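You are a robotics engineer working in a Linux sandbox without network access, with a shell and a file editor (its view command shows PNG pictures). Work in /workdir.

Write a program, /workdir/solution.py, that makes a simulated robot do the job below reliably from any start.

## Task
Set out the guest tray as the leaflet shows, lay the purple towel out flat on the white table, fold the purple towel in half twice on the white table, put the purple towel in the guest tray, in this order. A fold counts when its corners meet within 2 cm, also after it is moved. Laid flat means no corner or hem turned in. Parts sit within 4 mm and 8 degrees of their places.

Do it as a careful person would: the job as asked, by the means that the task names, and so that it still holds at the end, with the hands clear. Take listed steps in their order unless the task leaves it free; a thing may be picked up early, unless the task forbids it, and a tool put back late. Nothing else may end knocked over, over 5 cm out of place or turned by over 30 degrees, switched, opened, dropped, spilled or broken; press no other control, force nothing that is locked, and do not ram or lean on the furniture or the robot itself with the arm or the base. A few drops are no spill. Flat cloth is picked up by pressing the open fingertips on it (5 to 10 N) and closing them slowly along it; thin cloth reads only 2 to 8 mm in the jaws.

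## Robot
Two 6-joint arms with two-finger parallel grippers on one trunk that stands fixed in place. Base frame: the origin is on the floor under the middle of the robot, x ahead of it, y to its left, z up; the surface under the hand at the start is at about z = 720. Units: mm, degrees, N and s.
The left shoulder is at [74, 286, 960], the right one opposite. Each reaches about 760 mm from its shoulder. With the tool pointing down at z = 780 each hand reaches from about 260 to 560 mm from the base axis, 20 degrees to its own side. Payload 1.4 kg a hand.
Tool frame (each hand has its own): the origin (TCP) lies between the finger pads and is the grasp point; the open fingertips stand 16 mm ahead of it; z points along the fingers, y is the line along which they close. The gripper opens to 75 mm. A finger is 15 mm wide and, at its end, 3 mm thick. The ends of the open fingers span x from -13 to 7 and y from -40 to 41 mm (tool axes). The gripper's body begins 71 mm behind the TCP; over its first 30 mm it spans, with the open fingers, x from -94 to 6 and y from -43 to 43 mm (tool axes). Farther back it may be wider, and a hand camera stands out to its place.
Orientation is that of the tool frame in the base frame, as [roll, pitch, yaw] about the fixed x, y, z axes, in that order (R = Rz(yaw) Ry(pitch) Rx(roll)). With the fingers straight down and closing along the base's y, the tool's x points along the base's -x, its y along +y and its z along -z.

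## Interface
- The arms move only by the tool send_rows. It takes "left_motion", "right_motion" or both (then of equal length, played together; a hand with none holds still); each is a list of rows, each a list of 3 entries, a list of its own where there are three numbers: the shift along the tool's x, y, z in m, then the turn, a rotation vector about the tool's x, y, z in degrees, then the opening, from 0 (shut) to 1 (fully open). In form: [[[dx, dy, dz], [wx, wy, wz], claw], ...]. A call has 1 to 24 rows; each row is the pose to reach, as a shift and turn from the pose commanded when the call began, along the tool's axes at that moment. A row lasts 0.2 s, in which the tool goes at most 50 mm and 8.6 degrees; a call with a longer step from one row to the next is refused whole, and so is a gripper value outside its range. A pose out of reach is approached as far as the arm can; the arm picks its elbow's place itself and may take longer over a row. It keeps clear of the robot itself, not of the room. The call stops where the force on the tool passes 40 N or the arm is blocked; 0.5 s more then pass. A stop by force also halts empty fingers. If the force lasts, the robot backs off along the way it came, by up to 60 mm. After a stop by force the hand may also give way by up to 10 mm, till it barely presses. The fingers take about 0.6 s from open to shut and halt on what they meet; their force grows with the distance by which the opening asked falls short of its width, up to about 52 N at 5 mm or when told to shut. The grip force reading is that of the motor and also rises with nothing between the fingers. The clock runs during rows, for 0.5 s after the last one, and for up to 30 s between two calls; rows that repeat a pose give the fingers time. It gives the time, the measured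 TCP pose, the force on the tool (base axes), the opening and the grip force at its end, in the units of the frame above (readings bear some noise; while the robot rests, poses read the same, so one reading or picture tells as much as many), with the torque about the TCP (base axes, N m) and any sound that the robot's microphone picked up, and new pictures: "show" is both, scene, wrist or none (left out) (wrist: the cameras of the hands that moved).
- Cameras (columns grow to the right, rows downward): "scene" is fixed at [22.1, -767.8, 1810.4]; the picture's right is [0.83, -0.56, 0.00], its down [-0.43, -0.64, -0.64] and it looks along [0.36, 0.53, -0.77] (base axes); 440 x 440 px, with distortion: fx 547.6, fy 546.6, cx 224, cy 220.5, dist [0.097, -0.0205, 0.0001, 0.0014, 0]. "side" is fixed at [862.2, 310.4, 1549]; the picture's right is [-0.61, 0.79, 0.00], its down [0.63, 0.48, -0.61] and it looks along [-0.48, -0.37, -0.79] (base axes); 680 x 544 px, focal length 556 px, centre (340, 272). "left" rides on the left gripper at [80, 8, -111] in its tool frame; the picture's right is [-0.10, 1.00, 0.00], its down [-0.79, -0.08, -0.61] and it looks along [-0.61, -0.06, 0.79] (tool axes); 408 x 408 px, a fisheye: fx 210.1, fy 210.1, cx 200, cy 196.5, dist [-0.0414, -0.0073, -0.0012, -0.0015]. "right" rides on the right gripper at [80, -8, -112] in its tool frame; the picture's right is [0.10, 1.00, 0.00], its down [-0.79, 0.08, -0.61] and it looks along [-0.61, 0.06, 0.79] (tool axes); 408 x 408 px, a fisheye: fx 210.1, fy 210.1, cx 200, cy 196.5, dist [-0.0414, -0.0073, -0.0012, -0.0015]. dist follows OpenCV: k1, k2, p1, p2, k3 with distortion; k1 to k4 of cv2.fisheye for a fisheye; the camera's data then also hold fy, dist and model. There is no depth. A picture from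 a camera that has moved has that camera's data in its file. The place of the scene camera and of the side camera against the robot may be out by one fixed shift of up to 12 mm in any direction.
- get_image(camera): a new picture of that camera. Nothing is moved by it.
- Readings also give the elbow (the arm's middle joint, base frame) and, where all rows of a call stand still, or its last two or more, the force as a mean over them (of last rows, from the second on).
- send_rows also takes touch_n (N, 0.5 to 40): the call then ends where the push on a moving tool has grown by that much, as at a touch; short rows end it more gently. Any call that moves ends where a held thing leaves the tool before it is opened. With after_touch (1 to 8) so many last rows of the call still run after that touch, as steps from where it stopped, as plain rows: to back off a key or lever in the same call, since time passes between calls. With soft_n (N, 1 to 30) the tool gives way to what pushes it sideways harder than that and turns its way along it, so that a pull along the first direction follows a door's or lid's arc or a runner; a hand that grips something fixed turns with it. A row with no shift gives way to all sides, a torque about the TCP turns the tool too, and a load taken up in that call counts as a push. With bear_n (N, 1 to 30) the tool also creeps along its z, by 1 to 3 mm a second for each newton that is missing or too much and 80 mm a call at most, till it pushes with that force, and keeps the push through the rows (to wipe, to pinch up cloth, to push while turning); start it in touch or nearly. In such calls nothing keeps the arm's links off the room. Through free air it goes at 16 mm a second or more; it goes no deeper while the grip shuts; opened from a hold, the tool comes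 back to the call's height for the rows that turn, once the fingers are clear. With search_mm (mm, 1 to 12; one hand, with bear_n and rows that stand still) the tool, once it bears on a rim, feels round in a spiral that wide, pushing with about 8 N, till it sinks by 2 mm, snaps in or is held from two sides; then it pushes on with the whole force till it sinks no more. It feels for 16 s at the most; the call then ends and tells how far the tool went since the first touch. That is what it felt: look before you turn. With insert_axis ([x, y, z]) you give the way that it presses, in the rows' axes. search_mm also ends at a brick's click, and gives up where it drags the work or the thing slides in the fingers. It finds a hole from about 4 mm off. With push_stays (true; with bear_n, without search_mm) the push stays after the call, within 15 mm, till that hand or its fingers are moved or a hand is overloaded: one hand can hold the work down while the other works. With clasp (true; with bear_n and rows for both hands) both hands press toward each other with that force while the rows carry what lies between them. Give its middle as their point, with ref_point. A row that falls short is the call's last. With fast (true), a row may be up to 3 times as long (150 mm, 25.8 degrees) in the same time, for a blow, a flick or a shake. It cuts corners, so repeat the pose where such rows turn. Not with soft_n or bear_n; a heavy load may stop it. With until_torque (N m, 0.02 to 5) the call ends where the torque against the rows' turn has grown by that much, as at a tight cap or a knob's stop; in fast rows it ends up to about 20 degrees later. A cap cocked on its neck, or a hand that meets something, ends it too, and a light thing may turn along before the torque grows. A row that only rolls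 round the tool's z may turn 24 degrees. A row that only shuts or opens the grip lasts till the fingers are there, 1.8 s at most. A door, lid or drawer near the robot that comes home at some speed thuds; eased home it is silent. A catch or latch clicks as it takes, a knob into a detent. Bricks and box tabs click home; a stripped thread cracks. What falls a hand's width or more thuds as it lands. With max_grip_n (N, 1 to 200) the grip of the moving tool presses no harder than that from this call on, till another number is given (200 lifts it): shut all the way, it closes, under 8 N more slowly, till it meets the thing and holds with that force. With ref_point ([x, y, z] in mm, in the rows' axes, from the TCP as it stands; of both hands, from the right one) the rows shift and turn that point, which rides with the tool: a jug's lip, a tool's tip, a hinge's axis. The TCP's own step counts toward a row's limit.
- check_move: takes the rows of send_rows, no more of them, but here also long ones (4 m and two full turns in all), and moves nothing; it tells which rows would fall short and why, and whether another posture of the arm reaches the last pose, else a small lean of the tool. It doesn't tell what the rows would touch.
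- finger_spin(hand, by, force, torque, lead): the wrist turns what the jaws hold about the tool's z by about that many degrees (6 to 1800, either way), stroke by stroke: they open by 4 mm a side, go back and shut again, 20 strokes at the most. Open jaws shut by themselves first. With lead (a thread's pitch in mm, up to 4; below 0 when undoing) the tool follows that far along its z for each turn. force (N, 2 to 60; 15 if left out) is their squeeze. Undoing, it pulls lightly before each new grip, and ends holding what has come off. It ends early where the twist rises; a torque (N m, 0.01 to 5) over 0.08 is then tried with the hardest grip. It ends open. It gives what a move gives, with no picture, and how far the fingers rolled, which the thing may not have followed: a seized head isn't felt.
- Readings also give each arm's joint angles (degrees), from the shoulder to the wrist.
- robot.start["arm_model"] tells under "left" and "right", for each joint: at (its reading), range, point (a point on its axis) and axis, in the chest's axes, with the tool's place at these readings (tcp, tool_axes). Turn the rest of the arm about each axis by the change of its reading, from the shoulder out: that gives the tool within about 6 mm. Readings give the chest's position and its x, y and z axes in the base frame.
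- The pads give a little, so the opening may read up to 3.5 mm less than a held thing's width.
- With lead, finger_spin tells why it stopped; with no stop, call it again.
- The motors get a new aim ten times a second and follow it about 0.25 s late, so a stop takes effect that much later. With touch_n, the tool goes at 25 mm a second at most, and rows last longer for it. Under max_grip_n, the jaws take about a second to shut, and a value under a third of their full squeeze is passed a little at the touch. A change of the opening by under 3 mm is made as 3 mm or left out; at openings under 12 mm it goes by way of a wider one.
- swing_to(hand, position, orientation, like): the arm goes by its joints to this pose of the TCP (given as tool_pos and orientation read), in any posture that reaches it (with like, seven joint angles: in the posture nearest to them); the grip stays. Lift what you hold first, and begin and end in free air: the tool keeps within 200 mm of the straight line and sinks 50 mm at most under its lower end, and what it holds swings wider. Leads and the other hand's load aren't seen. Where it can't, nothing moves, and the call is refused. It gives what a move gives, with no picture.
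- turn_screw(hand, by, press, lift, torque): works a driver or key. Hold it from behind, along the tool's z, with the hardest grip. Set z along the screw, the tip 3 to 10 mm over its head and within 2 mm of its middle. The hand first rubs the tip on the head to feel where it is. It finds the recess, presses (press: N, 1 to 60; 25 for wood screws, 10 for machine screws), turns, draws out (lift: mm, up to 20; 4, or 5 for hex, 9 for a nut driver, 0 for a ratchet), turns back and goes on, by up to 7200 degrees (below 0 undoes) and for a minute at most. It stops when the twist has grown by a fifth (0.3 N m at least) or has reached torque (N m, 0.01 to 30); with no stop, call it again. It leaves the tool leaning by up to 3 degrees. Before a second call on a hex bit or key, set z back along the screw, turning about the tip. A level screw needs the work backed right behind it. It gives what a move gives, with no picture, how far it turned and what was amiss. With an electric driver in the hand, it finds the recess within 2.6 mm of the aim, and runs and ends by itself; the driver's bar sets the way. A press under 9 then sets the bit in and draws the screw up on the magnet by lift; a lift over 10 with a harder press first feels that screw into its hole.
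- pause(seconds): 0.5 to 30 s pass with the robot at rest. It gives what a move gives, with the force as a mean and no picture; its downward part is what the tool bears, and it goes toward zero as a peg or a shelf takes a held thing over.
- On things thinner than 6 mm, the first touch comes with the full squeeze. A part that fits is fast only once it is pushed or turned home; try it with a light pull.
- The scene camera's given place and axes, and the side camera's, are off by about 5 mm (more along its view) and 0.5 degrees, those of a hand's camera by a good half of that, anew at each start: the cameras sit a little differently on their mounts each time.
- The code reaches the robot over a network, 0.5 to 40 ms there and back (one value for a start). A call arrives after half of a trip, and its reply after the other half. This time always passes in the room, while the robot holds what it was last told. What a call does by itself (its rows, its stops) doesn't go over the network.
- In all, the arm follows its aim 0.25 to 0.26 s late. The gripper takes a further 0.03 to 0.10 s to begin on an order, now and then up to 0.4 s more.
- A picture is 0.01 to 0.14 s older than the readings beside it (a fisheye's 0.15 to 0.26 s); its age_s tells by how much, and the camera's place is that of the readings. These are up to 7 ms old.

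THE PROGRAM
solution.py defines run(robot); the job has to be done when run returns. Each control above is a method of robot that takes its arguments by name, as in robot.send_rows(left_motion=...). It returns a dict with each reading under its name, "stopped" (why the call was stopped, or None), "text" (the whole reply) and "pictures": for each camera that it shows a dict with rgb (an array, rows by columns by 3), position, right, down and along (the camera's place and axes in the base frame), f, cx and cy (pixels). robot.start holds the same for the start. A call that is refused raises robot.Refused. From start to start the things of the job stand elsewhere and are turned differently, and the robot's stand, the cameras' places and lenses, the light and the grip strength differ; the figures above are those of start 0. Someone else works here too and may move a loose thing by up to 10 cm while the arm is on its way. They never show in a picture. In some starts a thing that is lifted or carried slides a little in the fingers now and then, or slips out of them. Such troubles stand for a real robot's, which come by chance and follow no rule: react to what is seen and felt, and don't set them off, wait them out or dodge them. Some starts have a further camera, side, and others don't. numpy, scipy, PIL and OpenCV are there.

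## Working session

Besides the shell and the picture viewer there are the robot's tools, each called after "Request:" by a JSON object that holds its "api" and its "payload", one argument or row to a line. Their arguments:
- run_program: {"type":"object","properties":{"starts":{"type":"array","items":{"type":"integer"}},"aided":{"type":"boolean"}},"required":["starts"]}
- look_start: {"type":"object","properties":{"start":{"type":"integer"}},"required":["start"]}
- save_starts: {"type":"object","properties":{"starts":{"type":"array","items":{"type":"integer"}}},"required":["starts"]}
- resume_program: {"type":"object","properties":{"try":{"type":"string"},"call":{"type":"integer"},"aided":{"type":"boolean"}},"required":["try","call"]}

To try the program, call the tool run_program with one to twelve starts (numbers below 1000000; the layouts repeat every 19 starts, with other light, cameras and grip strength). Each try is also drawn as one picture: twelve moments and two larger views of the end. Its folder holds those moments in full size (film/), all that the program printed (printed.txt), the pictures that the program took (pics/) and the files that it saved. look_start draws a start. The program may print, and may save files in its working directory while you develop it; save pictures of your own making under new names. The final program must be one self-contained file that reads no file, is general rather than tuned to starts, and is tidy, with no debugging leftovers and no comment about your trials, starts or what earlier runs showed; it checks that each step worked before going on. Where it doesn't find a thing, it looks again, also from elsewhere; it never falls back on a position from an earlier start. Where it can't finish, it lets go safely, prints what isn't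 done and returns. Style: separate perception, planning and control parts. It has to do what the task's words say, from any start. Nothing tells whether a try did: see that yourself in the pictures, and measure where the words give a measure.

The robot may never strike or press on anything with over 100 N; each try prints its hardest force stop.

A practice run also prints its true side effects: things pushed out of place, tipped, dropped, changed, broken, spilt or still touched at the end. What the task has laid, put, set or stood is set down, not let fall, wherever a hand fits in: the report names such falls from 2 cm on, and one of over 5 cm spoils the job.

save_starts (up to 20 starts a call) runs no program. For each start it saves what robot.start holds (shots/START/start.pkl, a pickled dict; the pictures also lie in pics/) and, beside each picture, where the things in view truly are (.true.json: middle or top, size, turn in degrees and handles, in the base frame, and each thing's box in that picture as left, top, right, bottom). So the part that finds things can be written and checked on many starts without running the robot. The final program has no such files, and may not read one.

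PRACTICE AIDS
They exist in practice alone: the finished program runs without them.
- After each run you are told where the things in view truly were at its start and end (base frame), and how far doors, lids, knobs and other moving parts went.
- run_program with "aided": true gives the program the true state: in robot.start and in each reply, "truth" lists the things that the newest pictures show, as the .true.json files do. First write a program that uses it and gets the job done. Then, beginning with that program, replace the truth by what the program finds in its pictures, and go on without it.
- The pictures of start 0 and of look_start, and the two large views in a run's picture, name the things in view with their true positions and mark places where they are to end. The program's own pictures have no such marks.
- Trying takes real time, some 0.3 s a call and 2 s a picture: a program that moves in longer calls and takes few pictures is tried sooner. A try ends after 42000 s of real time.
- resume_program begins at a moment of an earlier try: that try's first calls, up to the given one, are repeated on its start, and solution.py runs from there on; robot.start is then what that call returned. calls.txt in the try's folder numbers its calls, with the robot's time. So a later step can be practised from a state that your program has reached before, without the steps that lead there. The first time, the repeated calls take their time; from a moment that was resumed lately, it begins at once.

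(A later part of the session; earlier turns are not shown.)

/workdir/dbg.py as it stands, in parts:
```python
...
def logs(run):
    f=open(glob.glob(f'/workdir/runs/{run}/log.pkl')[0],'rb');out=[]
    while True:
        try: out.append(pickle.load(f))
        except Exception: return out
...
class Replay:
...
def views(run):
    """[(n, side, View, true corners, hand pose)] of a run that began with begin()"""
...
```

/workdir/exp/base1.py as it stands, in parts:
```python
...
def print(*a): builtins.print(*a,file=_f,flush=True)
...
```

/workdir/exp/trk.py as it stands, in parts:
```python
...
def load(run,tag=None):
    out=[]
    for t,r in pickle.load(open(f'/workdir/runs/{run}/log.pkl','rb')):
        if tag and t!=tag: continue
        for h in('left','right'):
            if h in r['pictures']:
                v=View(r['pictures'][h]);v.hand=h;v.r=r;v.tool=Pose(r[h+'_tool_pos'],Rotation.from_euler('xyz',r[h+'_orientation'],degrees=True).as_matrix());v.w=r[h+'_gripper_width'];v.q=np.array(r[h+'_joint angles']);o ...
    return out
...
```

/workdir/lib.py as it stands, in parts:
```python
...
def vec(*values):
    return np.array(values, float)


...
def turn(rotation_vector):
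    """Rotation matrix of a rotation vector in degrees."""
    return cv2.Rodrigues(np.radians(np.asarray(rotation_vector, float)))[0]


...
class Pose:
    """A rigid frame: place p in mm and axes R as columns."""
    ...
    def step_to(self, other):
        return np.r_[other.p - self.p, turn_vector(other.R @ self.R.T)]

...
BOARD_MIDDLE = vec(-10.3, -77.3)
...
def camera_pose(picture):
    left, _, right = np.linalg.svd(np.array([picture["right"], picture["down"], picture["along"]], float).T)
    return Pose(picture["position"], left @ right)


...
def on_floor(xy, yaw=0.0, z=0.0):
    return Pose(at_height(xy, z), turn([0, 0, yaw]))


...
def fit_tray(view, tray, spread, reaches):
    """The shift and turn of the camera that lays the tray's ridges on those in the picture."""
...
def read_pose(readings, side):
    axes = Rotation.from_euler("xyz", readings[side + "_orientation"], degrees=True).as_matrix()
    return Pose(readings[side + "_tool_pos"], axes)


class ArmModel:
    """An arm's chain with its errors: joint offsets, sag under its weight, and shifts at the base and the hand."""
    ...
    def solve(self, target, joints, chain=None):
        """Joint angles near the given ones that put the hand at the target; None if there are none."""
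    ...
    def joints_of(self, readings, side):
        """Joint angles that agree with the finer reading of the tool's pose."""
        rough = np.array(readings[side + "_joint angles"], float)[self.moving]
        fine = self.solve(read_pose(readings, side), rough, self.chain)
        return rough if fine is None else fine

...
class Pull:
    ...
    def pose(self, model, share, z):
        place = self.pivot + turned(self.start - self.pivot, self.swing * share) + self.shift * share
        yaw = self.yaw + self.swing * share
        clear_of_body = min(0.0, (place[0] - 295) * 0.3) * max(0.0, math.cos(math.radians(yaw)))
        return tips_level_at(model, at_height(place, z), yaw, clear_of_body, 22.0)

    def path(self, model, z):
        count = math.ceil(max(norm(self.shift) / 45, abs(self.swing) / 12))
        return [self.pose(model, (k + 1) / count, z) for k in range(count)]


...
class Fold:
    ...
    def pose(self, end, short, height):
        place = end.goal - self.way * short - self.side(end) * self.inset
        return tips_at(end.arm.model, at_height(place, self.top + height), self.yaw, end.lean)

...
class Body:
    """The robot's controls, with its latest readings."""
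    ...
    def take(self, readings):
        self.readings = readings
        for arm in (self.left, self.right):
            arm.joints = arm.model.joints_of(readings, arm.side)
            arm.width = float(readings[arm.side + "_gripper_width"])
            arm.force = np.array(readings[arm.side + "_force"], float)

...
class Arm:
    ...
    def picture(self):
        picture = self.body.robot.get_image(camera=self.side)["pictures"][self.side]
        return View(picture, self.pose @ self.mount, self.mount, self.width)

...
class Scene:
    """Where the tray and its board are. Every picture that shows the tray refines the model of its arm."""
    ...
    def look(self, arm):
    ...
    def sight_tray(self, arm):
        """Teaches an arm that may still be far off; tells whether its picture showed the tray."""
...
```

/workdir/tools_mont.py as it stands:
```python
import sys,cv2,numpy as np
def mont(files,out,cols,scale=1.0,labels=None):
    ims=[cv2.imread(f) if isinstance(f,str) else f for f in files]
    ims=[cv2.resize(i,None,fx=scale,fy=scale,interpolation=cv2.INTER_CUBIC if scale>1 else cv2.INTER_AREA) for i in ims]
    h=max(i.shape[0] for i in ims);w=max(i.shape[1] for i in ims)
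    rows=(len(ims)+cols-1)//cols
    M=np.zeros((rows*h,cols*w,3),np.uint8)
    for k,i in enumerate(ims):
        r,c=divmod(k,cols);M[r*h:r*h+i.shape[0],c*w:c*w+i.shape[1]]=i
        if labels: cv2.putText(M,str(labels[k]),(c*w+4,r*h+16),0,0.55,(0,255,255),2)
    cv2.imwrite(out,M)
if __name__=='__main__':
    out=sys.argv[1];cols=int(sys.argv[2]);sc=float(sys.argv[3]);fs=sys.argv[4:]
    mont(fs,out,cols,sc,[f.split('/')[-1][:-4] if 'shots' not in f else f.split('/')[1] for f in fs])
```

```bash
cd /workdir; cat dbg.py; cat t23.py; cat t27.py; cat t30.py; cat t28.py; python - <<'E'
from dbg import *
lg=logs('016_start2')
for i,(n,kw,r) in enumerate(lg):
    if n=='get_image': print(i,list(r.keys()), {k:v for k,v in r['pictures'][kw['camera']].items() if k!='rgb'}); break
E
```

```text
from lib import *
import pickle,glob
from tools_mont import mont
np.set_printoptions(precision=1,suppress=True,linewidth=220)
def logs(run):
    f=open(glob.glob(f'/workdir/runs/{run}/log.pkl')[0],'rb');out=[]
    while True:
        try: out.append(pickle.load(f))
        except Exception: return out
class Done(Exception): pass
class Replay:
    Refused=Done
    def __init__(s,run): s.log=logs(run);s.start=s.log[0][2];s.n=0
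    def __getattr__(s,name):
        def call(**kw):
            s.n+=1
            if s.n>=len(s.log) or s.log[s.n][0]!=name: raise Done(f'{s.n} {name}')
            return s.log[s.n][2]
        return call
def draw(view,points=None,sc=2,col=(0,255,255),im=None,px=None):
    if im is None: im=cv2.resize(np.clip(view.rgb[...,::-1],0,255).astype(np.uint8),None,fx=sc,fy=sc,interpolation=cv2.INTER_CUBIC)
    if points is not None: px=view.project(np.array(points))
    if px is not None:
        for u in px.reshape(-1,2): cv2.circle(im,(int((u[0]+.5)*sc),int((u[1]+.5)*sc)),1,col,-1)
    return im
def views(run):
    """[(n, side, View, true corners, hand pose)] of a run that began with begin()"""
    import os
    fn=f'/workdir/tmp/v_{run}.pkl';log=logs(run)
    rp=Replay(run);body=Body(rp);scene=Scene(body);truth={}
    def tr(res):
        for t in res.get('truth',[]): truth[t['name']]=t
    tr(log[0][2])
    if os.path.exists(fn): saved=pickle.load(open(fn,'rb'))
    else:
        if truth: scene.tray=on_floor(truth['bamboo guest tray']['centre']);scene.board=scene.tray@on_floor(BOARD_MIDDLE)
        for n,(name,kw,res) in enumerate(log[:17]):
            if name=='get_image' and kw['camera'] in('left','right'):
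                rp.n=n-1;scene.sight_tray(getattr(body,kw['camera']))
            elif n and 'clock' in res and 'left_tool_pos' in res: body.take(res)
        saved={a.side:(a.model.errors,a.mount.p,a.mount.R) for a in(body.left,body.right)};pickle.dump(saved,open(fn,'wb'))
    for a in(body.left,body.right): a.model.errors=saved[a.side][0];a.mount=Pose(*saved[a.side][1:])
    out=[]
    for n,(name,kw,res) in enumerate(log):
        tr(res)
        if 'left_joint angles' in res and name!='get_image': body.take(res)
        if n>8 and name=='get_image' and kw['camera'] in('left','right'):
            a=getattr(body,kw['camera']);rp.n=n-1
            out.append((n,a.side,a.picture(),np.array(truth['purple towel']['own_corners']) if truth else None,a.pose))
    return out
def topdown(v,x0,x1,y0,y1,z=724,res=1.0):
    X,Y=np.meshgrid(np.arange(x1,x0,-res),np.arange(y1,y0,-res),indexing='ij');px=v.project(np.stack([X,Y,X*0+z],-1))
    im=np.clip(sample(v.rgb,px),0,255)*(0.3+0.7*v.shows(px))[...,None]
    return np.ascontiguousarray(im[...,::-1].astype(np.uint8)),(lambda p:(int((y1-p[1])/res),int((x1-p[0])/res)))
import re,sys,numpy as np
run=sys.argv[1]
import glob
for f in sorted(glob.glob(f'runs/{run}_start*/out.txt')):
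    out=[]
    for l in open(f):
        if 'TOWEL FLAT' in l: break
        m=re.search(r'survey (\[\[.*?\]\]).*TRUE (\[\[.*?\]\]) ([\d.]+)',l)
        if m: out.append((np.array(eval(m[1]))-np.array(eval(m[2]))[:,:2],m[3]))
    print(f.split('start')[1][:-8],*[str(o.tolist()).replace(' ','')+s for o,s in (out[0],out[-1])])
from dbg import *
import sys,re,glob
run,tag=sys.argv[1],sys.argv[2];ims=[];lab=[]
box=list(map(float,sys.argv[3].split(','))) if len(sys.argv)>3 else (150,170)
for f in sorted(glob.glob(f'runs/{run}_start*/out.txt')):
    r=f.split('/')[1];m=[l for l in open(f) if 'TOWEL '+tag in l]
    if not m: continue
    N=int(m[0].split()[0][1:]);n,side,v,C,P=[x for x in views(r) if x[0]<=N and x[1]=='left'][-1]
    mask=ClothSight(v).layers[0][...,0]>.5;rr,cc=np.nonzero(mask);c=np.median(v.on_plane(np.c_[cc,rr],730),axis=0)
    im,px=topdown(v,c[0]-box[0],c[0]+box[0],c[1]-box[1],c[1]+box[1],730)
    for k,p in enumerate(C): cv2.circle(im,px(p),3,[(0,0,255),(0,255,255),(0,255,0),(255,255,0)][k],1)
    ims.append(im);lab.append(r[9:])
mont(ims,'tmp/a.png',4,1.1,lab)
import re,sys,numpy as np,glob
run=sys.argv[1]
for f in sorted(glob.glob(f'runs/{run}_start*/out.txt')):
    out=[f.split('start')[1][:-8]];pulls=0;odd=0
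    for l in open(f):
        if l.startswith('variant'): out.append(l[8:].split('yb')[0].replace(' ',''))
        pulls+='drawn' in l
        if l.startswith('   #') and 'left the tool' not in l: odd+=1
        if 'CRASH' in l: out.append('CRASH '+l.strip()[-70:])
        m=re.search(r'TOWEL (\w+) (\[\[.*?\]\]).*top (\S+) open (\S+)',l)
        if m:
            C=np.array(eval(m[2]));s=lambda d:str(d.tolist()).replace(' ','')
            if m[1]=='FLAT': out.append(f'FLAT p{pulls} {int(np.linalg.norm(C[0]-C[3]))},{int(np.linalg.norm(C[1]-C[2]))}')
            elif m[1] in('FOLD1','TURNED'): out.append(f'{m[1]} {s(C[3]-C[0])}{s(C[2]-C[1])} w{int(np.linalg.norm(C[0]-C[1]))} t{m[3][:3]}'+(f' h{np.degrees(np.arctan2(*(C[1]-C[0])[1::-1])):.0f}' if m[1]=='TURNED' else ''))
            elif m[1] in('FOLD2','END'): out.append(f'{m[1]} {s(C-C[np.argmin(C[:,2])])} max {max(np.linalg.norm((a-b)[:2]) for a in C for b in C):.0f} t{m[3][:3]} o{m[4]}')
    print(*out,f'odd {odd}' if odd else '')
import re,sys,numpy as np,glob
run=sys.argv[1]
for f in sorted(glob.glob(f'runs/{run}_start*/out.txt')):
    S={'left':[],'right':[]};var=''
    for l in open(f):
        if l.startswith('variant'): var=l[8:].split('yb')[0].replace(' ','')
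        m=re.search(r'short (\w+) loop (\S+) stripe (\S+) tip (\S+) (\S+) (\S+) w (\S+)',l)
        if m: S[m[1]].append(m.groups()[1:])
        m=re.search(r'TOWEL FOLD1 (\[\[.*?\]\])',l)
        if m:
            C=np.array(eval(m[1]));print(f.split('start')[1][:-8],var)
            for s,d in(('right',C[3]-C[0]),('left',C[2]-C[1])): print('   ',s[0],' | '.join(' '.join(x[:5]) for x in (S[s][0],S[s][-2],S[s][-1])),'n',len(S[s]),'w',S[s][0][5],'=>',d)
            break
1 ['stopped', 'text', 'taken', 'truth', 'pictures'] {'position': array([ 192.5,    2.9, 1058.1]), 'right': array([ 0.1,  1. , -0. ]), 'down': array([ 0.8, -0.1,  0.6]), 'along': array([ 0.6, -0.1, -0.8]), 'f': 210.1, 'cx': 200.0, 'cy': 196.5, 'fy': 210.1, 'dist': array([-0., -0., -0., -0.]), 'model': 'fisheye', 'age_s': 0.228}
```

```bash
cd /workdir; python - <<'E'
from dbg import *
for run in ['016_start2','016_start12']:
    lg=logs(run);rp=Replay(run);body=Body(rp)
    last=None
    for i,(n,kw,r) in enumerate(lg[:45]):
        if n=='send_rows':
            body.take(r);last=(kw,r)
        if n=='get_image' and kw['camera']=='left' and i>14:
            pic=r['pictures']['left'];cam=camera_pose(pic);pred=read_pose(last[1],'left')@body.left.given_mount
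            rows=last[0].get('left_motion');pr=[x[2] for x in lg[:i] if x[0]=='send_rows'][-2]
            print(run,i,'cam-vs-reading',pred.step_to(cam),'age',pic['age_s'],'rows',len(rows),'dt',round(last[1]['clock']-pr['clock'],1),'dq',(np.array(last[1]['left_joint angles'])-pr['left_joint angles']),r['text'][:0])
E
grep -h survey runs/016_start2/out.txt | cut -c1-220
```

```text
016_start2 19 cam-vs-reading [ 0.2  0.3  0.2 -0.  -0.  -0. ] age 0.207 rows 4 dt 1.4 dq [ 11.9  13.4   0.  -13.4   9.3  -0.7  11.7] 
016_start2 21 cam-vs-reading [ 0.3  0.1  0.2 -0.  -0.2 -0.1] age 0.213 rows 13 dt 3.2 dq [ -5.1  43.3   0.  -67.   19.    0.   -5.1] 
016_start2 28 cam-vs-reading [ 0.5  0.1  0.1 -0.   0.   0. ] age 0.209 rows 7 dt 2.0 dq [ -8.3 -10.1   0.  -25.   25.4   4.4  -8.2] 
016_start2 30 cam-vs-reading [ 0.3  0.5  0.1 -0.1 -0.1 -0.1] age 0.225 rows 13 dt 3.3 dq [ -5.3  42.7   0.  -69.4  16.6   0.6  -4.7] 
#21 t=32 w=95 survey [[624,61],[715,310],[499,408],[435,161]] [214,237] [255,265] TRUE [[618,57,727],[711,312,723],[489,411,725],[426,160,723]] 0.54
#30 t=48 w=179 survey [[667,54],[705,335],[265,336],[270,63]] [397,440] [273,283] TRUE [[641,60,726],[678,328,723],[258,334,725],[264,60,723]] 0.98
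#60 t=88 w=481 survey [[518,54],[516,330],[306,344],[312,60]] [205,210] [284,276] TRUE [[507,50,723],[519,320,723],[521,328,728],[519,60,739]] 0.53
#68 t=102 w=588 survey [[552,156],[490,347],[264,244],[307,47]] [268,248] [202,201] TRUE [[301,57,724],[558,146,723],[566,147,728],[315,48,739]] 0.5
#98 t=137 w=887 survey [[531,151],[455,341],[234,232],[279,46]] [273,247] [191,204] TRUE [[263,68,727],[526,141,723],[534,143,729],[279,37,723]] 0.52Traceback (most recent call last):
  File "<stdin>", line 11, in <module>
TypeError: object of type 'NoneType' has no len()
```

```bash
cd /workdir; python - <<'E'
from dbg import *
run='016_start2';lg=logs(run)
for i in (20,29): print(i,lg[i][2]['left_tool_pos'],lg[i][2]['left_orientation'],lg[i][2]['left_joint angles'],lg[i][2]['left_force'])
for i in (20,29): print(np.array([[*np.array(r[0])*1000,*r[1]] for r in lg[i][1]['left_motion']]))
ims=[np.ascontiguousarray(lg[i][2]['pictures']['left']['rgb'][...,::-1]) for i in (21,30)]
ims.append(cv2.addWeighted(ims[0],.5,ims[1],.5,0))
mont(ims,'tmp/a.png',3,1.3,['21','30','mix'])
E
```

```text
20 [524.7, 211.5, 934.4] [-176.4, 9.2, -178.3] [9.2, 52.4, 0.0, 38.3, 79.6, 88.2, 10.7] [-3.7, 1.1, -1.3]
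29 [541.2, 210.5, 944.9] [-176.0, 13.4, -177.9] [9.1, 53.1, 0.0, 34.6, 78.4, 88.6, 10.9] [-5.1, 0.7, -3.2]
[[ -30.7    1.9    1.6   -0.1   -0.6    0.2]
 [ -60.9    1.7    3.1   -0.1   -1.2    0.2]
 [ -75.9    1.6    3.8   -0.1   -1.5    0.2]
 [ -90.9    1.5    4.6   -0.2   -1.8    0.2]
 [-105.9    1.4    5.3   -0.2   -2.1    0.2]
 [-120.8    1.2    6.    -0.2   -2.4    0.2]
 [-135.8    1.1    6.6   -0.2   -2.6    0.3]
 [-150.7    0.9    7.3   -0.2   -2.9    0.3]
 [-160.7    0.8    7.7   -0.1   -3.1    0.3]
 [-170.6    0.6    8.1   -0.1   -3.3    0.3]
 [-180.5    0.5    8.5   -0.1   -3.5    0.3]
 [-180.5    0.5    8.5   -0.1   -3.5    0.3]
 [-180.5    0.5    8.5   -0.1   -3.5    0.3]]
[[ -30.3    0.3    5.7   -0.2   -0.2   -0.1]
 [ -61.3    0.2    7.3   -0.2   -1.2   -0.1]
 [ -77.     0.1    8.    -0.1   -1.7   -0.1]
 [ -92.6    0.     8.7   -0.1   -2.2   -0.1]
 [-108.3   -0.1    9.4   -0.1   -2.7   -0.2]
 [-124.1   -0.2   10.1   -0.1   -3.1   -0.2]
 [-140.1   -0.4   10.6   -0.    -3.6   -0.2]
 [-156.    -0.6   11.2   -0.    -4.1   -0.2]
 [-167.1   -0.8   11.3    0.    -4.5   -0.2]
 [-178.2   -1.    11.4    0.    -4.8   -0.2]
 [-189.3   -1.1   11.6    0.1   -5.2   -0.3]
 [-189.3   -1.1   11.6    0.1   -5.2   -0.3]
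 [-189.3   -1.1   11.6    0.1   -5.2   -0.3]]
```

View /workdir/tmp/a.png

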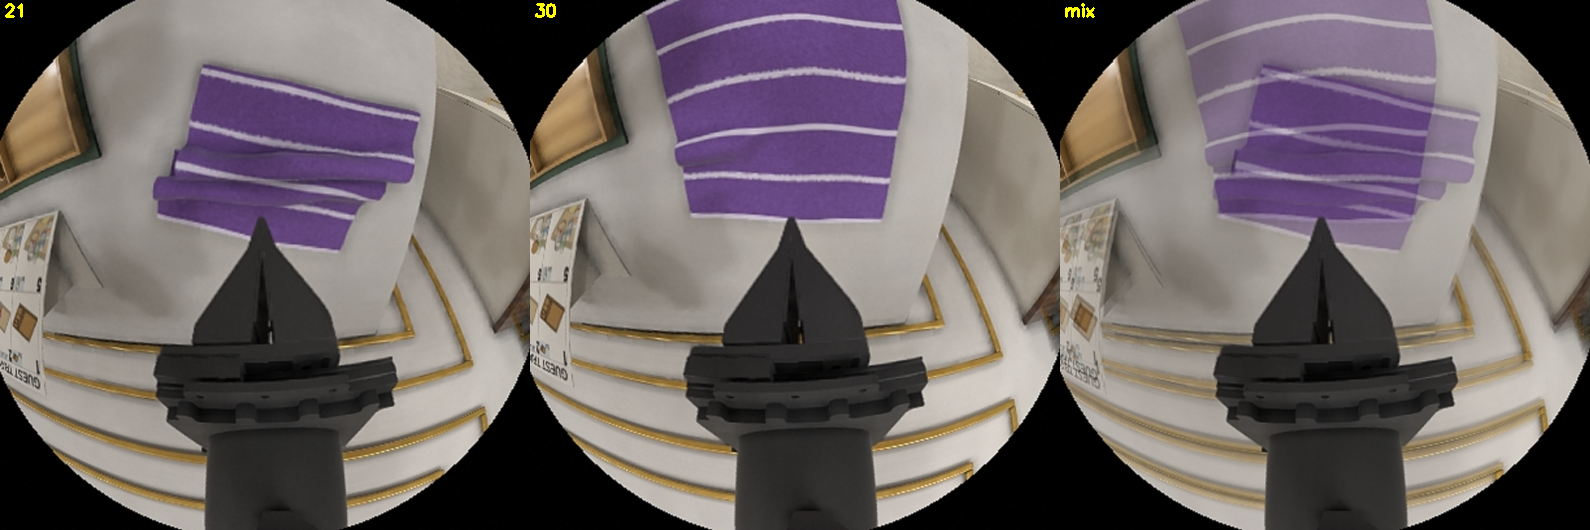

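```bash
cd /workdir; cat > t31.py <<'E'
from dbg import *
import sys,lib
for run in sys.argv[1:]:
    lg=logs(run);rp=Replay(run);body=Body(rp);scene=Scene(body)
    T={t['name']:t for t in lg[0][2]['truth']};scene.tray=on_floor(T['bamboo guest tray']['centre']);scene.board=scene.tray@on_floor(BOARD_MIDDLE)
    for n,(name,kw,res) in enumerate(lg[:48]):
        if name=='get_image' and kw['camera']=='left':
            rp.n=n-1;a=body.left
            if n<17: scene.sight_tray(a);continue
            if a.pose.p[2]<900: continue
            v=a.picture();fit=fit_tray(v,scene.tray,vec(3,3,3,.6,.6,.6),(5,3,2,2));p0=a.pose;rp.n=n-1;scene.look(a)
            print(run,n,p0.p.round(),'agree',fit.agreeing,round(fit.share,2),'fit',fit.values,'model moved',p0.step_to(a.pose))
        elif n and 'left_tool_pos' in res: body.take(res)
E
python t31.py 016_start2 016_start12 016_start3
```

```text
016_start2 19 [339. 221. 929.] agree 225 0.82 fit [-1.1  1.   1.2 -0.5 -0.2  0.1] model moved [ 0.3  0.2  1.4 -0.2 -0.  -0. ]
016_start2 21 [527. 217. 927.] agree 52 0.98 fit [-4.3 -0.5 -0.6  0.   0.9 -0.4] model moved [-8.9  1.5 -0.  -0.   0.1 -0. ]
016_start2 28 [339. 219. 930.] agree 248 0.86 fit [-1.6 -0.1  1.3 -0.2 -0.1 -0. ] model moved [-0.6 -0.2  0.6 -0.1 -0.  -0. ]
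016_start2 30 [534. 218. 936.] agree 10 0.27 fit [ 0.   0.8 -0.7  0.3  0.1  0.1] model moved [0. 0. 0. 0. 0. 0.]
016_start2 42 [258. 321. 964.] agree 0 0.0 fit [0. 0. 0. 0. 0. 0.] model moved [0. 0. 0. 0. 0. 0.]
016_start12 19 [342. 221. 930.] agree 209 0.74 fit [-2.5  3.   1.  -0.3  0.2  0. ] model moved [-2.2  0.6  0.4 -0.1  0.1 -0. ]
016_start12 21 [536. 215. 933.] agree 12 0.28 fit [ 0.2  1.3 -1.1  0.4  0.   0.1] model moved [0. 0. 0. 0. 0. 0.]
016_start12 30 [564. 215. 946.] agree 20 1.0 fit [ 3.1 -1.8  1.8 -0.7 -0.6  0.6] model moved [0. 0. 0. 0. 0. 0.]
016_start12 32 [319. 225. 941.] agree 239 0.74 fit [-0.7  1.5  0.7 -0.3 -0.3  0.2] model moved [ 0.6  0.5  0.7 -0.1 -0.1  0. ]
016_start12 40 [331. 219. 930.] agree 233 0.76 fit [-1.6  0.6 -0.9 -0.2  0.2 -0.1] model moved [-1.  -0.1 -0.3 -0.   0.  -0. ]
016_start12 42 [534. 219. 933.] agree 13 0.3 fit [ 1.   0.7 -0.4  0.2 -0.2  0.3] model moved [0. 0. 0. 0. 0. 0.]
016_start3 17 [339. 207. 930.] agree 152 0.85 fit [-0.2  2.7  0.3 -0.8 -0.2  0.2] model moved [ 0.8  0.2  2.  -0.3 -0.2  0. ]
016_start3 19 [520. 206. 931.] agree 30 1.0 fit [-0.5 -1.1  1.2 -0.5  0.1 -0. ] model moved [0. 0. 0. 0. 0. 0.]
016_start3 27 [520. 205. 933.] agree 28 0.97 fit [-0.5 -0.9  1.  -0.4  0.1 -0. ] model moved [0. 0. 0. 0. 0. 0.]
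016_start3 29 [341. 207. 931.] agree 156 0.87 fit [-0.8  2.3 -0.9 -0.5  0.1  0.2] model moved [-0.6  0.4  0.1 -0.1  0.   0. ]
016_start3 36 [339. 204. 930.] agree 157 0.84 fit [-1.6  1.4 -0.4 -0.4  0.3 -0.2] model moved [-1.5  0.1  0.1 -0.1  0.  -0. ]
016_start3 38 [519. 205. 934.] agree 28 0.97 fit [-0.1 -1.2  1.4 -0.5 -0.  -0.1] model moved [0. 0. 0. 0. 0. 0.]
```

```bash
cd /workdir; cat > t32.py <<'E'
from dbg import *
import sys
run=sys.argv[1];a,b=int(sys.argv[2]),int(sys.argv[3]);side=sys.argv[4] if len(sys.argv)>4 else 'left'
lg=logs(run);m=ArmModel(lg[0][2],side);cmd=read_pose(lg[0][2],side);t=0
for n,(name,kw,res) in enumerate(lg[:b]):
    if name=='send_rows' and kw.get(side+'_motion'):
        rows=kw[side+'_motion'];q=m.joints_of(res,side);qs=[]
        for d,w,g in rows: qs.append(m.solve(cmd@Pose(np.array(d)*1000,turn(w)),qs[-1] if qs else q0 if 'q0' in dir() else q,m.chain))
        cmd=cmd@Pose(np.array(d)*1000,turn(w));q0=q
        if n>=a: print(n,len(rows),round(res['clock']-t,1),'q',q.round(),'lead',qs[-1]-q,'maxstep',np.abs(np.diff(qs,axis=0)).max(0) if len(qs)>1 else '',(res['stopped'] or '')[:30])
        if res['stopped']: cmd=read_pose(res,side)
    t=res.get('clock',t)
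E
python t32.py 016_start12 17 45;python t32.py 016_start2 17 31
```

```text
18 4 1.3 q [ 15.  10. 106.  60.  90.  16.] lead [ 0.2 -0.1 -0.4  0.8 -0.3  0.4] maxstep [5.4 7.4 7.9 5.4 1.2 5.4] 
20 13 3.3 q [10. 52. 37. 78. 90. 11.] lead [-0.2  0.8 -0.9  5.  -0.2 -0.4] maxstep [1.1 5.9 8.2 3.6 0.  1.1] 
22 9 2.6 q [12. 77. 31. 54. 88. -4.] lead [-0.   1.8 -3.2  0.5 -0.2 -0.3] maxstep [0.5 6.1 6.3 5.9 0.4 3.1] 
23 4 1.4 q [12. 78. 32. 52. 88. -4.] lead [ 0.2  5.  -5.1 -2.3 -0.2  0.2] maxstep [0.  1.5 0.3 1.8 0.  0.1] 
24 2 1.0 q [12. 77. 33. 51. 89. -4.] lead [  0.2   4.7 -10.2  -5.8  -0.5   0.8] maxstep [0.1 0.9 1.7 2.5 0.  0.3] stopped in row 2 (left hand): 
25 2 0.9 q [12. 80. 29. 49. 88. -4.] lead [-0.   1.2  0.4 -0.4 -0.   0.2] maxstep [0.  2.  1.9 0.8 0.1 0.2] 
26 7 2.0 q [11. 79. 32. 38. 94. 11.] lead [-0.5  1.3  0.7  0.2  1.   0.3] maxstep [0.4 1.1 1.1 1.9 1.3 2.4] 
27 2 1.1 q [11. 78. 31. 38. 94. 11.] lead [-0.3 -0.7  0.2 -0.1  0.5  0.2] maxstep [0.  1.6 0.8 0.3 0.  0. ] 
28 2 1.0 q [10. 73. 32. 44. 94. 11.] lead [ -0.2   3.9 -10.1   3.8   0.5   0.2] maxstep [0.  1.3 6.5 6.1 0.  0. ] 
29 8 2.1 q [ 9. 54. 31. 76. 90. 11.] lead [ 0.   2.  -4.   9.8  0.  -0.1] maxstep [0.2 4.2 2.3 7.3 0.8 0.3] 
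31 14 3.4 q [ 16.  12. 102.  69.  90.  17.] lead [ 0.1  0.3 -0.4  0.8  0.1  0.3] maxstep [1.2 5.  7.9 2.4 0.3 1.2] 
33 8 2.3 q [ 6. 45. 94. 35. 90. -2.] lead [ 0.4  1.   0.7  0.3 -0.1  0.3] maxstep [1.6 4.9 3.1 4.8 0.4 3.1] 
34 4 1.3 q [ 7. 47. 95. 33. 90. -1.] lead [ 0.7  2.2  1.7 -0.7 -0.3  0.7] maxstep [0.3 1.1 0.6 1.  0.  0.4] 
35 2 0.9 q [ 7. 47. 95. 33. 90. -1.] lead [ 0.6  0.6  1.6 -1.2 -0.7  0.5] maxstep [0.  0.9 0.  0.3 0.1 0.1] 
36 16 3.8 q [ 24.  32. 127.  22.  87.  25.] lead [ 0.8  2.6  1.5  2.1 -2.7  0.8] maxstep [1.6 2.3 3.9 3.6 1.7 2.2] 
37 2 0.9 q [ 24.  32. 127.  23.  85.  25.] lead [ 0.4  0.   0.8  2.3 -1.6  0.7] maxstep [0.  1.  0.2 0.9 0.2 0. ] 
38 2 0.9 q [ 24.  23. 127.  34.  85.  25.] lead [ 0.2 -0.7 -0.2  2.5 -0.8  0.5] maxstep [0.  4.4 1.  5.5 0.  0. ] 
39 7 2.0 q [ 15.  10. 106.  61.  89.  17.] lead [-0.2 -0.2 -1.2  1.7  0.6 -0.2] maxstep [1.9 3.6 5.8 5.4 1.2 1.7] 
41 14 3.4 q [10. 52. 38. 78. 90. 11.] lead [-0.   2.2 -3.1  6.2  0.6 -0.1] maxstep [0.6 4.5 8.5 3.7 0.1 0.6] 
43 24 5.5 q [-10.  14. 148.  17.  89.  82.] lead [-0.5 -0.2 -0.3  2.2  0.2 -0.2] maxstep [2.9 4.  8.1 4.9 0.3 5.8] 
18 4 1.4 q [ 14.   9. 105.  61.  88.  16.] lead [ 0.2  1.1 -1.3  1.  -0.5  0.4] maxstep [5.4 7.3 7.7 5.3 1.2 5.4] 
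20 13 3.2 q [ 9. 53. 38. 80. 88. 11.] lead [-0.2  0.6 -1.   2.6 -0.1 -0.3] maxstep [1.  5.9 8.  3.3 0.1 1. ] 
22 8 2.3 q [ 4. 52. 80. 45. 88. -9.] lead [-0.1  1.  -0.1 -0.1  0.2 -0.3] maxstep [1.4 2.7 7.3 5.8 0.4 5. ] 
23 4 1.4 q [ 4. 54. 82. 41. 88. -9.] lead [-0.1  2.   0.1 -0.8  0.3 -0.2] maxstep [0.  1.2 0.5 1.6 0.  0. ] 
24 19 4.4 q [ 23.  30. 131.  23.  85.  24.] lead [ 0.2  1.4 -0.5  0.8 -0.9  0.3] maxstep [1.6 3.6 6.7 4.  1.2 2.4] 
25 2 1.0 q [ 23.  29. 131.  26.  84.  24.] lead [ 0.2 -0.6 -0.5  0.2 -0.4  0.2] maxstep [0.  1.2 0.3 1.2 0.4 0. ] 
26 2 0.9 q [ 23.  20. 129.  36.  84.  24.] lead [ 0.2 -0.6 -0.9  0.7 -0.3  0.2] maxstep [0.  4.1 1.4 5.6 0.  0. ] 
27 7 2.0 q [ 14.  10. 104.  62.  88.  16.] lead [-0.2 -0.7 -0.9  0.5  0.4 -0.1] maxstep [1.8 2.9 6.5 5.2 1.1 1.6] 
29 13 3.3 q [ 9. 53. 34. 78. 89. 11.] lead [-0.2  1.5 -1.8  4.4  0.3 -0.3] maxstep [1.1 5.7 9.6 4.1 0.1 1. ] 
```

```bash
cd /workdir; python - <<'E'
from dbg import *
import glob
lg=logs('016_start2');m=ArmModel(lg[0][2],'left');print(m.limits.tolist(), ArmModel(lg[0][2],'right').limits.tolist())
for f in sorted(glob.glob('runs/016_start*')):
    run=f[5:];lg=logs(run);views(run) if 0 else None
    import os
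    e=pickle.load(open(f'tmp/v_{run}.pkl','rb'))['left'][0] if os.path.exists(f'tmp/v_{run}.pkl') else np.zeros(6)
    Q=np.array([np.delete(r['left_joint angles'],2) for n,k,r in lg if 'left_joint angles' in r])
    print(run,'max',Q.max(0),'min',Q.min(0),'offs',e[:6])
E
```

```text
[[-148.0, 173.0], [-88.0, 118.0], [2.0, 175.0], [-88.0, 88.0], [2.0, 178.0], [-118.0, 118.0]] [[-148.0, 173.0], [-88.0, 118.0], [2.0, 175.0], [-88.0, 88.0], [2.0, 178.0], [-118.0, 118.0]]
016_start0 max [ 46.4  61.2 151.1  83.4  93.6 115.7] min [-23.4 -14.9  37.8   6.3  80.2 -29.8] offs [ 0.1 -0.3  0.7 -1.3 -0.3 -0. ]
016_start1 max [ 47.5  80.9 156.6  79.6  98.5 113. ] min [-30.4 -14.1  26.7   2.2  84.3 -26.2] offs [ 0.5  0.3  3.   2.8 -0.7  3.5]
016_start12 max [ 51.   79.8 152.7  82.1  95.   95.8] min [-14.5 -23.6  29.4   4.2  84.5 -70.8] offs [ 1.   0.1  0.8  4.7  0.5 -0.4]
016_start15 max [ 48.3  68.3 147.1  82.9  95.2  88.1] min [ -7.5 -12.9  30.6  14.2  84.2 -70.2] offs [ 0.3  0.1 -0.7 -0.9 -0.   0.1]
016_start16 max [ 42.1  81.4 148.5  82.9  93.4  96.8] min [-38.1  -6.6  26.   11.2  79.  -41. ] offs [ 0.6 -0.3  1.   0.3  2.   0.4]
016_start17 max [ 52.8  83.3 145.9  82.9  94.8 110.5] min [-13.2 -14.5  24.7  11.3  82.8 -18.5] offs [ 0.8 -1.5  0.7 -0.1  1.5  2.4]
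016_start18 max [ 43.5  84.1 141.7  83.7  92.4  76.1] min [-34.   -5.2  22.1  18.5  85.3 -36.6] offs [-0.7 -0.5  0.6 -2.6  0.1  4.4]
016_start2 max [ 54.8  54.2 175.1  79.6  93.3 117.2] min [-19.  -29.   34.6  -6.2  71.2 -27. ] offs [ 0.7  0.7  1.2  3.7  1.8 -0.6]
016_start3 max [ 55.8  82.4 147.4  82.5  95.7 113.1] min [ -8.  -14.9  27.1  12.7  83.4 -14.3] offs [ 0.7 -0.3  0.3 -0.8  1.3  0.8]
016_start5 max [ 55.   80.  156.3  81.9  95.8  97.2] min [-12.8 -20.2  27.4   0.2  84.1 -57.6] offs [ 0.6 -0.4  1.6  3.5  0.9  1.5]
016_start7 max [ 45.5  82.  150.4  83.9  95.4 102.4] min [-37.4  -5.2  25.5  10.1  81.6 -33.3] offs [ 0.  -0.3  0.8  0.1  0.1  1.9]
016_start9 max [ 32.4  64.8 143.2  82.4  93.3  74.5] min [-35.5 -10.6  38.   14.5  83.4 -76.1] offs [ 0.5 -0.8  1.2 -0.5  0.6  1.9]
```

```bash
cd /workdir
python t28.py 016 | paste - - - | cut -c1-260;  python t28.py 015 | paste - - - | cut -c1-260
```

```text
0 (30,32,-1,4,2)	    r 13.7 15.9 70 21 794 | 5.2 -0.7 46 20 780 | 8.5 -1.2 34 20 746 n 4 w 3.8 => [ 7  6 15]	    l 22.9 22.4 69 16 784 | 6.6 1.3 34 21 782 | 11.5 0.5 21 28 739 n 4 w 2.9 => [8 1 6]
1 (30,40,1,0,2)	    r 18.3 22.3 76 17 777 | -6.8 -2.5 43 24 789 | -3.6 -6.6 29 19 739 n 4 w 3.7 => [ 4  8 17]	    l 38.1 -19.0 72 10 783 | 11.3 16.7 51 19 784 | 1.6 6.2 21 20 740 n 4 w 3.0 => [-6  8  6]
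12 (30,40,-1,4,4)	    r 3.7 12.2 73 22 791 | -16.7 -8.8 58 21 785 | -8.3 -9.5 51 16 733 n 4 w 4.1 => [ 3  7 17]	    l 49.4 36.3 67 26 782 | 0.1 0.2 30 21 783 | 2.3 -0.9 18 21 737 n 4 w 3.0 => [24  0  0]
15 (30,32,1,4,4)	    r 19.3 18.8 75 32 788 | 11.6 0.6 47 21 780 | 15.7 -0.9 31 22 745 n 4 w 3.9 => [ 4 -5 14]	    l 37.0 30.0 69 13 781 | 8.2 0.5 36 21 783 | 15.7 -0.2 21 23 740 n 4 w 2.7 => [10 -6  3]
16 (30,32,1,0,0)	    r -3.8 7.1 71 21 792 | -3.9 -1.2 57 24 795 | -0.5 -1.3 45 20 745 n 4 w 3.8 => [-1  6 16]	    l 11.4 15.0 67 16 785 | 5.4 1.8 36 21 783 | 8.4 1.4 23 29 738 n 4 w 2.9 => [ 7 -3  7]
17 (30,32,1,4,1)	    r 16.8 18.1 73 34 790 | -4.5 -5.8 51 20 782 | 5.0 -6.2 37 22 739 n 4 w 4.0 => [ 6 -5 15]	    l 46.7 35.0 72 20 783 | 4.5 0.6 35 20 783 | 8.9 -0.9 22 21 739 n 4 w 2.7 => [21 -3  1]
18 (30,40,-1,0,5)	    r 26.0 27.3 73 24 784 | -5.5 -4.0 42 21 792 | None -6.0 31 17 740 n 4 w 3.8 => [ 7  6 15]	    l 36.5 37.3 71 16 784 | 2.8 -2.3 30 22 784 | 7.4 -3.5 18 18 740 n 4 w 2.9 => [15 -7  3]
2 (30,40,1,4,0)	    r 17.4 21.7 76 19 788 | -2.4 5.3 50 16 774 | -20.3 -13.8 32 20 736 n 4 w 3.8 => [12 10 16]	    l 35.1 -17.9 73 16 785 | 20.0 22.5 51 20 782 | -9.6 -2.2 17 21 739 n 4 w 2.4 => [2 8 5]
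3 (30,40,-1,0,1)	    r 23.4 19.9 78 28 791 | 5.6 -2.4 50 23 783 | 15.9 -2.1 37 18 742 n 4 w 4.0 => [ 4 -1 16]	    l 40.1 31.9 72 19 783 | 8.2 2.1 37 20 782 | 17.2 1.4 25 21 740 n 4 w 3.1 => [11  1  1]
5 (30,32,-1,0,3)	    r 12.7 14.3 73 21 784 | -3.9 -5.1 60 19 781 | 3.3 -5.7 40 26 745 n 4 w 4.1 => [ 7 -4 15]	    l 46.7 31.5 71 20 784 | 9.1 2.0 36 21 782 | 14.8 0.6 22 21 739 n 4 w 2.6 => [24 -3  0]
7 (30,40,-1,4,2)	    r 3.0 11.7 76 29 796 | 1.7 -0.8 61 20 780 | 6.7 -1.7 45 22 742 n 4 w 3.5 => [-2 -2 15]	    l 31.1 27.3 71 20 786 | 10.1 3.5 38 21 782 | 12.5 1.9 24 21 741 n 4 w 2.7 => [9 0 2]
9 (30,40,1,4,3)	    r 9.0 12.5 73 19 793 | 4.5 0.5 57 17 780 | 7.8 -0.9 38 22 751 n 4 w 4.0 => [ 3  8 16]	    l 40.1 31.4 70 18 784 | 7.0 -0.1 32 20 782 | 11.0 -1.4 19 20 740 n 4 w 2.7 => [14  1  0]
```

```bash
cd /workdir; cat pics.py; sed -n '/TOWEL FLAT/,/TOWEL FOLD1/p' runs/016_start5/out.txt | cut -c1-250
```

```text
import sys
from dbg import *
# pics.py run from to cams cols scale
run,a,b,cams,cols,sc=sys.argv[1],int(sys.argv[2]),int(sys.argv[3]),sys.argv[4].split(','),int(sys.argv[5]),float(sys.argv[6]);ims=[];lab=[]
for r in run.split(','):
  for n,(name,kw,res) in enumerate(logs(r)):
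    for c,p in res.get('pictures',{}).items():
        if a<=n<=b and c in cams:
            im=np.asarray(p['rgb'])[...,::-1]
            im=im[:290] if c in('left','right') else cv2.resize(im,(408,int(408*im.shape[0]/im.shape[1])),interpolation=cv2.INTER_AREA)
            ims.append(np.ascontiguousarray((255*(im/255.)**.75).astype(np.uint8)));lab.append(f'{r[9:]} {n}{c[0]}')
mont(ims,'tmp/a.png',cols,sc,lab)
#40 t=61 w=275 TOWEL FLAT [[690, 44, 727], [682, 312, 723], [270, 313, 725], [277, 36, 723]] sides [268 412 277 413] top 727.0 open 1.0
#43 t=70 w=301 corner [283,41] [282,39] TRUE [[690,44,727],[682,312,723],[270,313,725],[277,36,723]] 1.0
#44 t=70 w=302 corner [274,318] [260,323] TRUE [[690,44,727],[682,312,723],[270,313,725],[277,36,723]] 1.0
#46 t=73 w=323 pressed [287,56,722] [-2,0,13] | [266,301,729] [-6,3,28] |
#49 t=77 w=367 pinched [297,58,723] [-3,-3,9] 8.4 | [287,302,731] [-1,0,7] 5.2 |
#52 t=81 w=420 goal [498,39] [518,50]
#53 t=81 w=422 goal [496,324] [511,329] TRUE [[514,48,727],[506,318,723],[257,305,964],[258,46,942]] 0.66
#55 t=85 w=460 goal [518,50] [519,49]
#56 t=85 w=462 goal [511,329] None TRUE [[514,48,727],[505,318,723],[450,310,806],[440,46,778]] 0.52
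#56 t=85 w=462 short right loop 12.7 stripe 14.3 tip 73 21 784 w 4.1
#56 t=85 w=462 short left loop 46.7 stripe 31.5 tip 71 20 784 w 2.6
#58 t=86 w=474 goal [519,49] [520,50]
#59 t=86 w=476 goal [511,329] None TRUE [[514,48,727],[505,318,723],[470,312,805],[454,47,784]] 0.51
#59 t=86 w=476 short right loop 12.0 stripe 2.9 tip 62 19 788 w 4.1
#59 t=86 w=476 short left loop 40.3 stripe 16.0 tip 51 18 782 w 2.6
#61 t=88 w=488 goal [520,50] [520,49]
#62 t=88 w=490 goal [511,329] None TRUE [[514,48,727],[505,318,723],[485,310,805],[456,47,778]] 0.49
#62 t=88 w=490 short right loop -3.9 stripe -5.1 tip 60 19 781 w 4.1
#62 t=88 w=490 short left loop 9.1 stripe 2.0 tip 36 21 782 w 2.6
#64 t=90 w=506 goal [520,49] [518,47]
#65 t=90 w=508 goal [511,329] None TRUE [[514,48,727],[505,318,723],[500,311,763],[475,53,741]] 0.49
#65 t=90 w=508 short right loop 3.3 stripe -5.7 tip 40 26 745 w 4.1
#65 t=90 w=508 short left loop 14.8 stripe 0.6 tip 22 21 739 w 2.6
#70 t=102 w=548 survey [[519,45],[528,319],[312,327],[315,43]] [205,216] [284,274] TRUE [[514,48,723],[505,318,723],[529,315,723],[521,44,738]] 0.54
#70 t=102 w=548 TOWEL FOLD1 [[514, 48, 723], [505, 318, 723], [529, 315, 723], [521, 44, 738]] sides [270  24 271  17] top 740.0 open 0.54
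```

```bash
cd /workdir; cat > t33.py <<'E'
import re,sys,numpy as np,glob
run=sys.argv[1];a,b=sys.argv[2:4]
for f in sorted(glob.glob(f'runs/{run}_start*/out.txt')):
    T=open(f).read()
    if 'TOWEL '+a not in T: continue
    T=T.split('TOWEL '+a)[1].split('TOWEL '+b)[0];o=[f.split('start')[1][:-8]]
    for k,m in enumerate(re.findall(r'corner (\S+) (\S+) TRUE (\[\[.*?\]\])',T)):
        if m[1]!='None' and a=='FLAT': o.append(str(np.array(eval(m[1]))-np.array(eval(m[2]))[3-k,:2])+str(eval(m[2])[3-k][0]))
        else: o.append(m[1])
    for w in('pressed','pinched'):
        m=re.search(w+' (.*)',T);o.append(m and m[1])
    print(*o)
E
python t33.py 016 FLAT FOLD1
```

```text
0 [6 6]288 [3 1]259 [297,113,721] [-3,-2,10] | [265,340,721] [-2,2,10] | [309,114,722] [-3,-2,7] 4.1 | [280,340,722] [-1,1,8] 2.9 |
1 [8 2]276 [9 2]285 [288,124,718] [-1,-2,8] | [292,363,718] [-2,0,7] | [301,123,718] [-2,-1,8] 7.0 | [301,358,718] [-2,1,5] 3.0 |
12 [8 2]274 [ 0 10]264 [287,63,718] [-2,0,9] | [270,302,727] [-4,2,22] | [298,62,719] [-3,-1,8] 8.1 | [295,302,729] [-2,1,6] 3.0 |
15 [6 6]250 [-1  1]260 [263,52,724] [-2,1,10] | [261,284,724] [-4,3,19] | [274,51,724] [-3,-2,8] 4.1 | [282,280,724] [-3,1,8] 2.7 |
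16 [7 1]274 [5 2]263 [285,162,718] [-1,1,7] | [270,398,720] [-2,0,10] | [296,161,717] [-2,-2,9] 7.4 | [282,398,721] [-1,1,8] 3.1 |
17 [9 0]268 [-2  3]267 [281,64,720] [-1,-1,10] | [269,304,726] [-6,3,23] | [292,66,721] [-3,-2,7] 6.8 | [298,302,726] [-2,2,18] 2.9 |
18 [6 4]259 [8 3]245 [269,165,721] [-1,1,9] | [258,402,719] [0,-1,6] | [282,165,721] [-1,-3,9] 4.5 | [267,401,719] [-3,1,8] 7.0 |
2 [8 3]264 [15  4]258 [276,79,719] [-2,-1,8] | [265,316,715] [0,1,0] | [288,78,718] [-2,-2,10] 4.1 | [278,314,712] [-2,0,8] 2.5 |
3 [6 4]261 [2 0]262 [273,48,723] [-1,-1,11] | [267,283,723] [-4,2,16] | [283,47,724] [-3,-2,8] 7.8 | [286,279,723] [-1,1,6] 3.4 |
5 [5 3]277 [-10  10]270 [287,56,722] [-2,0,13] | [266,301,729] [-6,3,28] | [297,58,723] [-3,-3,9] 8.4 | [287,302,731] [-1,0,7] 5.2 |
7 [6 1]255 [4 4]252 [266,168,722] [-1,-1,10] | [259,409,720] [-1,0,9] | [278,167,722] [-2,-2,8] 7.0 | [273,408,720] [-2,0,8] 2.7 |
9 [6 4]268 [-1  1]245 [276,156,721] [-2,-2,9] | [249,388,725] [-3,0,17] | [287,158,722] [-2,-1,6] 8.0 | [267,390,726] [-2,0,7] 2.9 |
```

```bash
cd /workdir; python - <<'E'
from dbg import *
import re
ims=[];lab=[]
for run in('016_start5','016_start0','016_start16'):
    T=open(f'runs/{run}/out.txt').read().split('TOWEL FLAT')[1].split('TOWEL FOLD1')[0]
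    c=[int(x) for x in re.findall(r'#(\d+) \S+ \S+ corner',T)];g=[int(x) for x in re.findall(r'#(\d+) \S+ \S+ goal',T)]
    lg=logs(run)
    for n in c+g[-2:]:
        cam=lg[n][1]['camera'];im=lg[n][2]['pictures'][cam]['rgb'][90:290,80:320,::-1]
        ims.append(np.ascontiguousarray((255*(im/255.)**.75).astype(np.uint8)));lab.append(f'{run[9:]} {n}{cam[0]}')
mont(ims,'tmp/a.png',4,1.7,lab)
E
```

```text
(no output)
```

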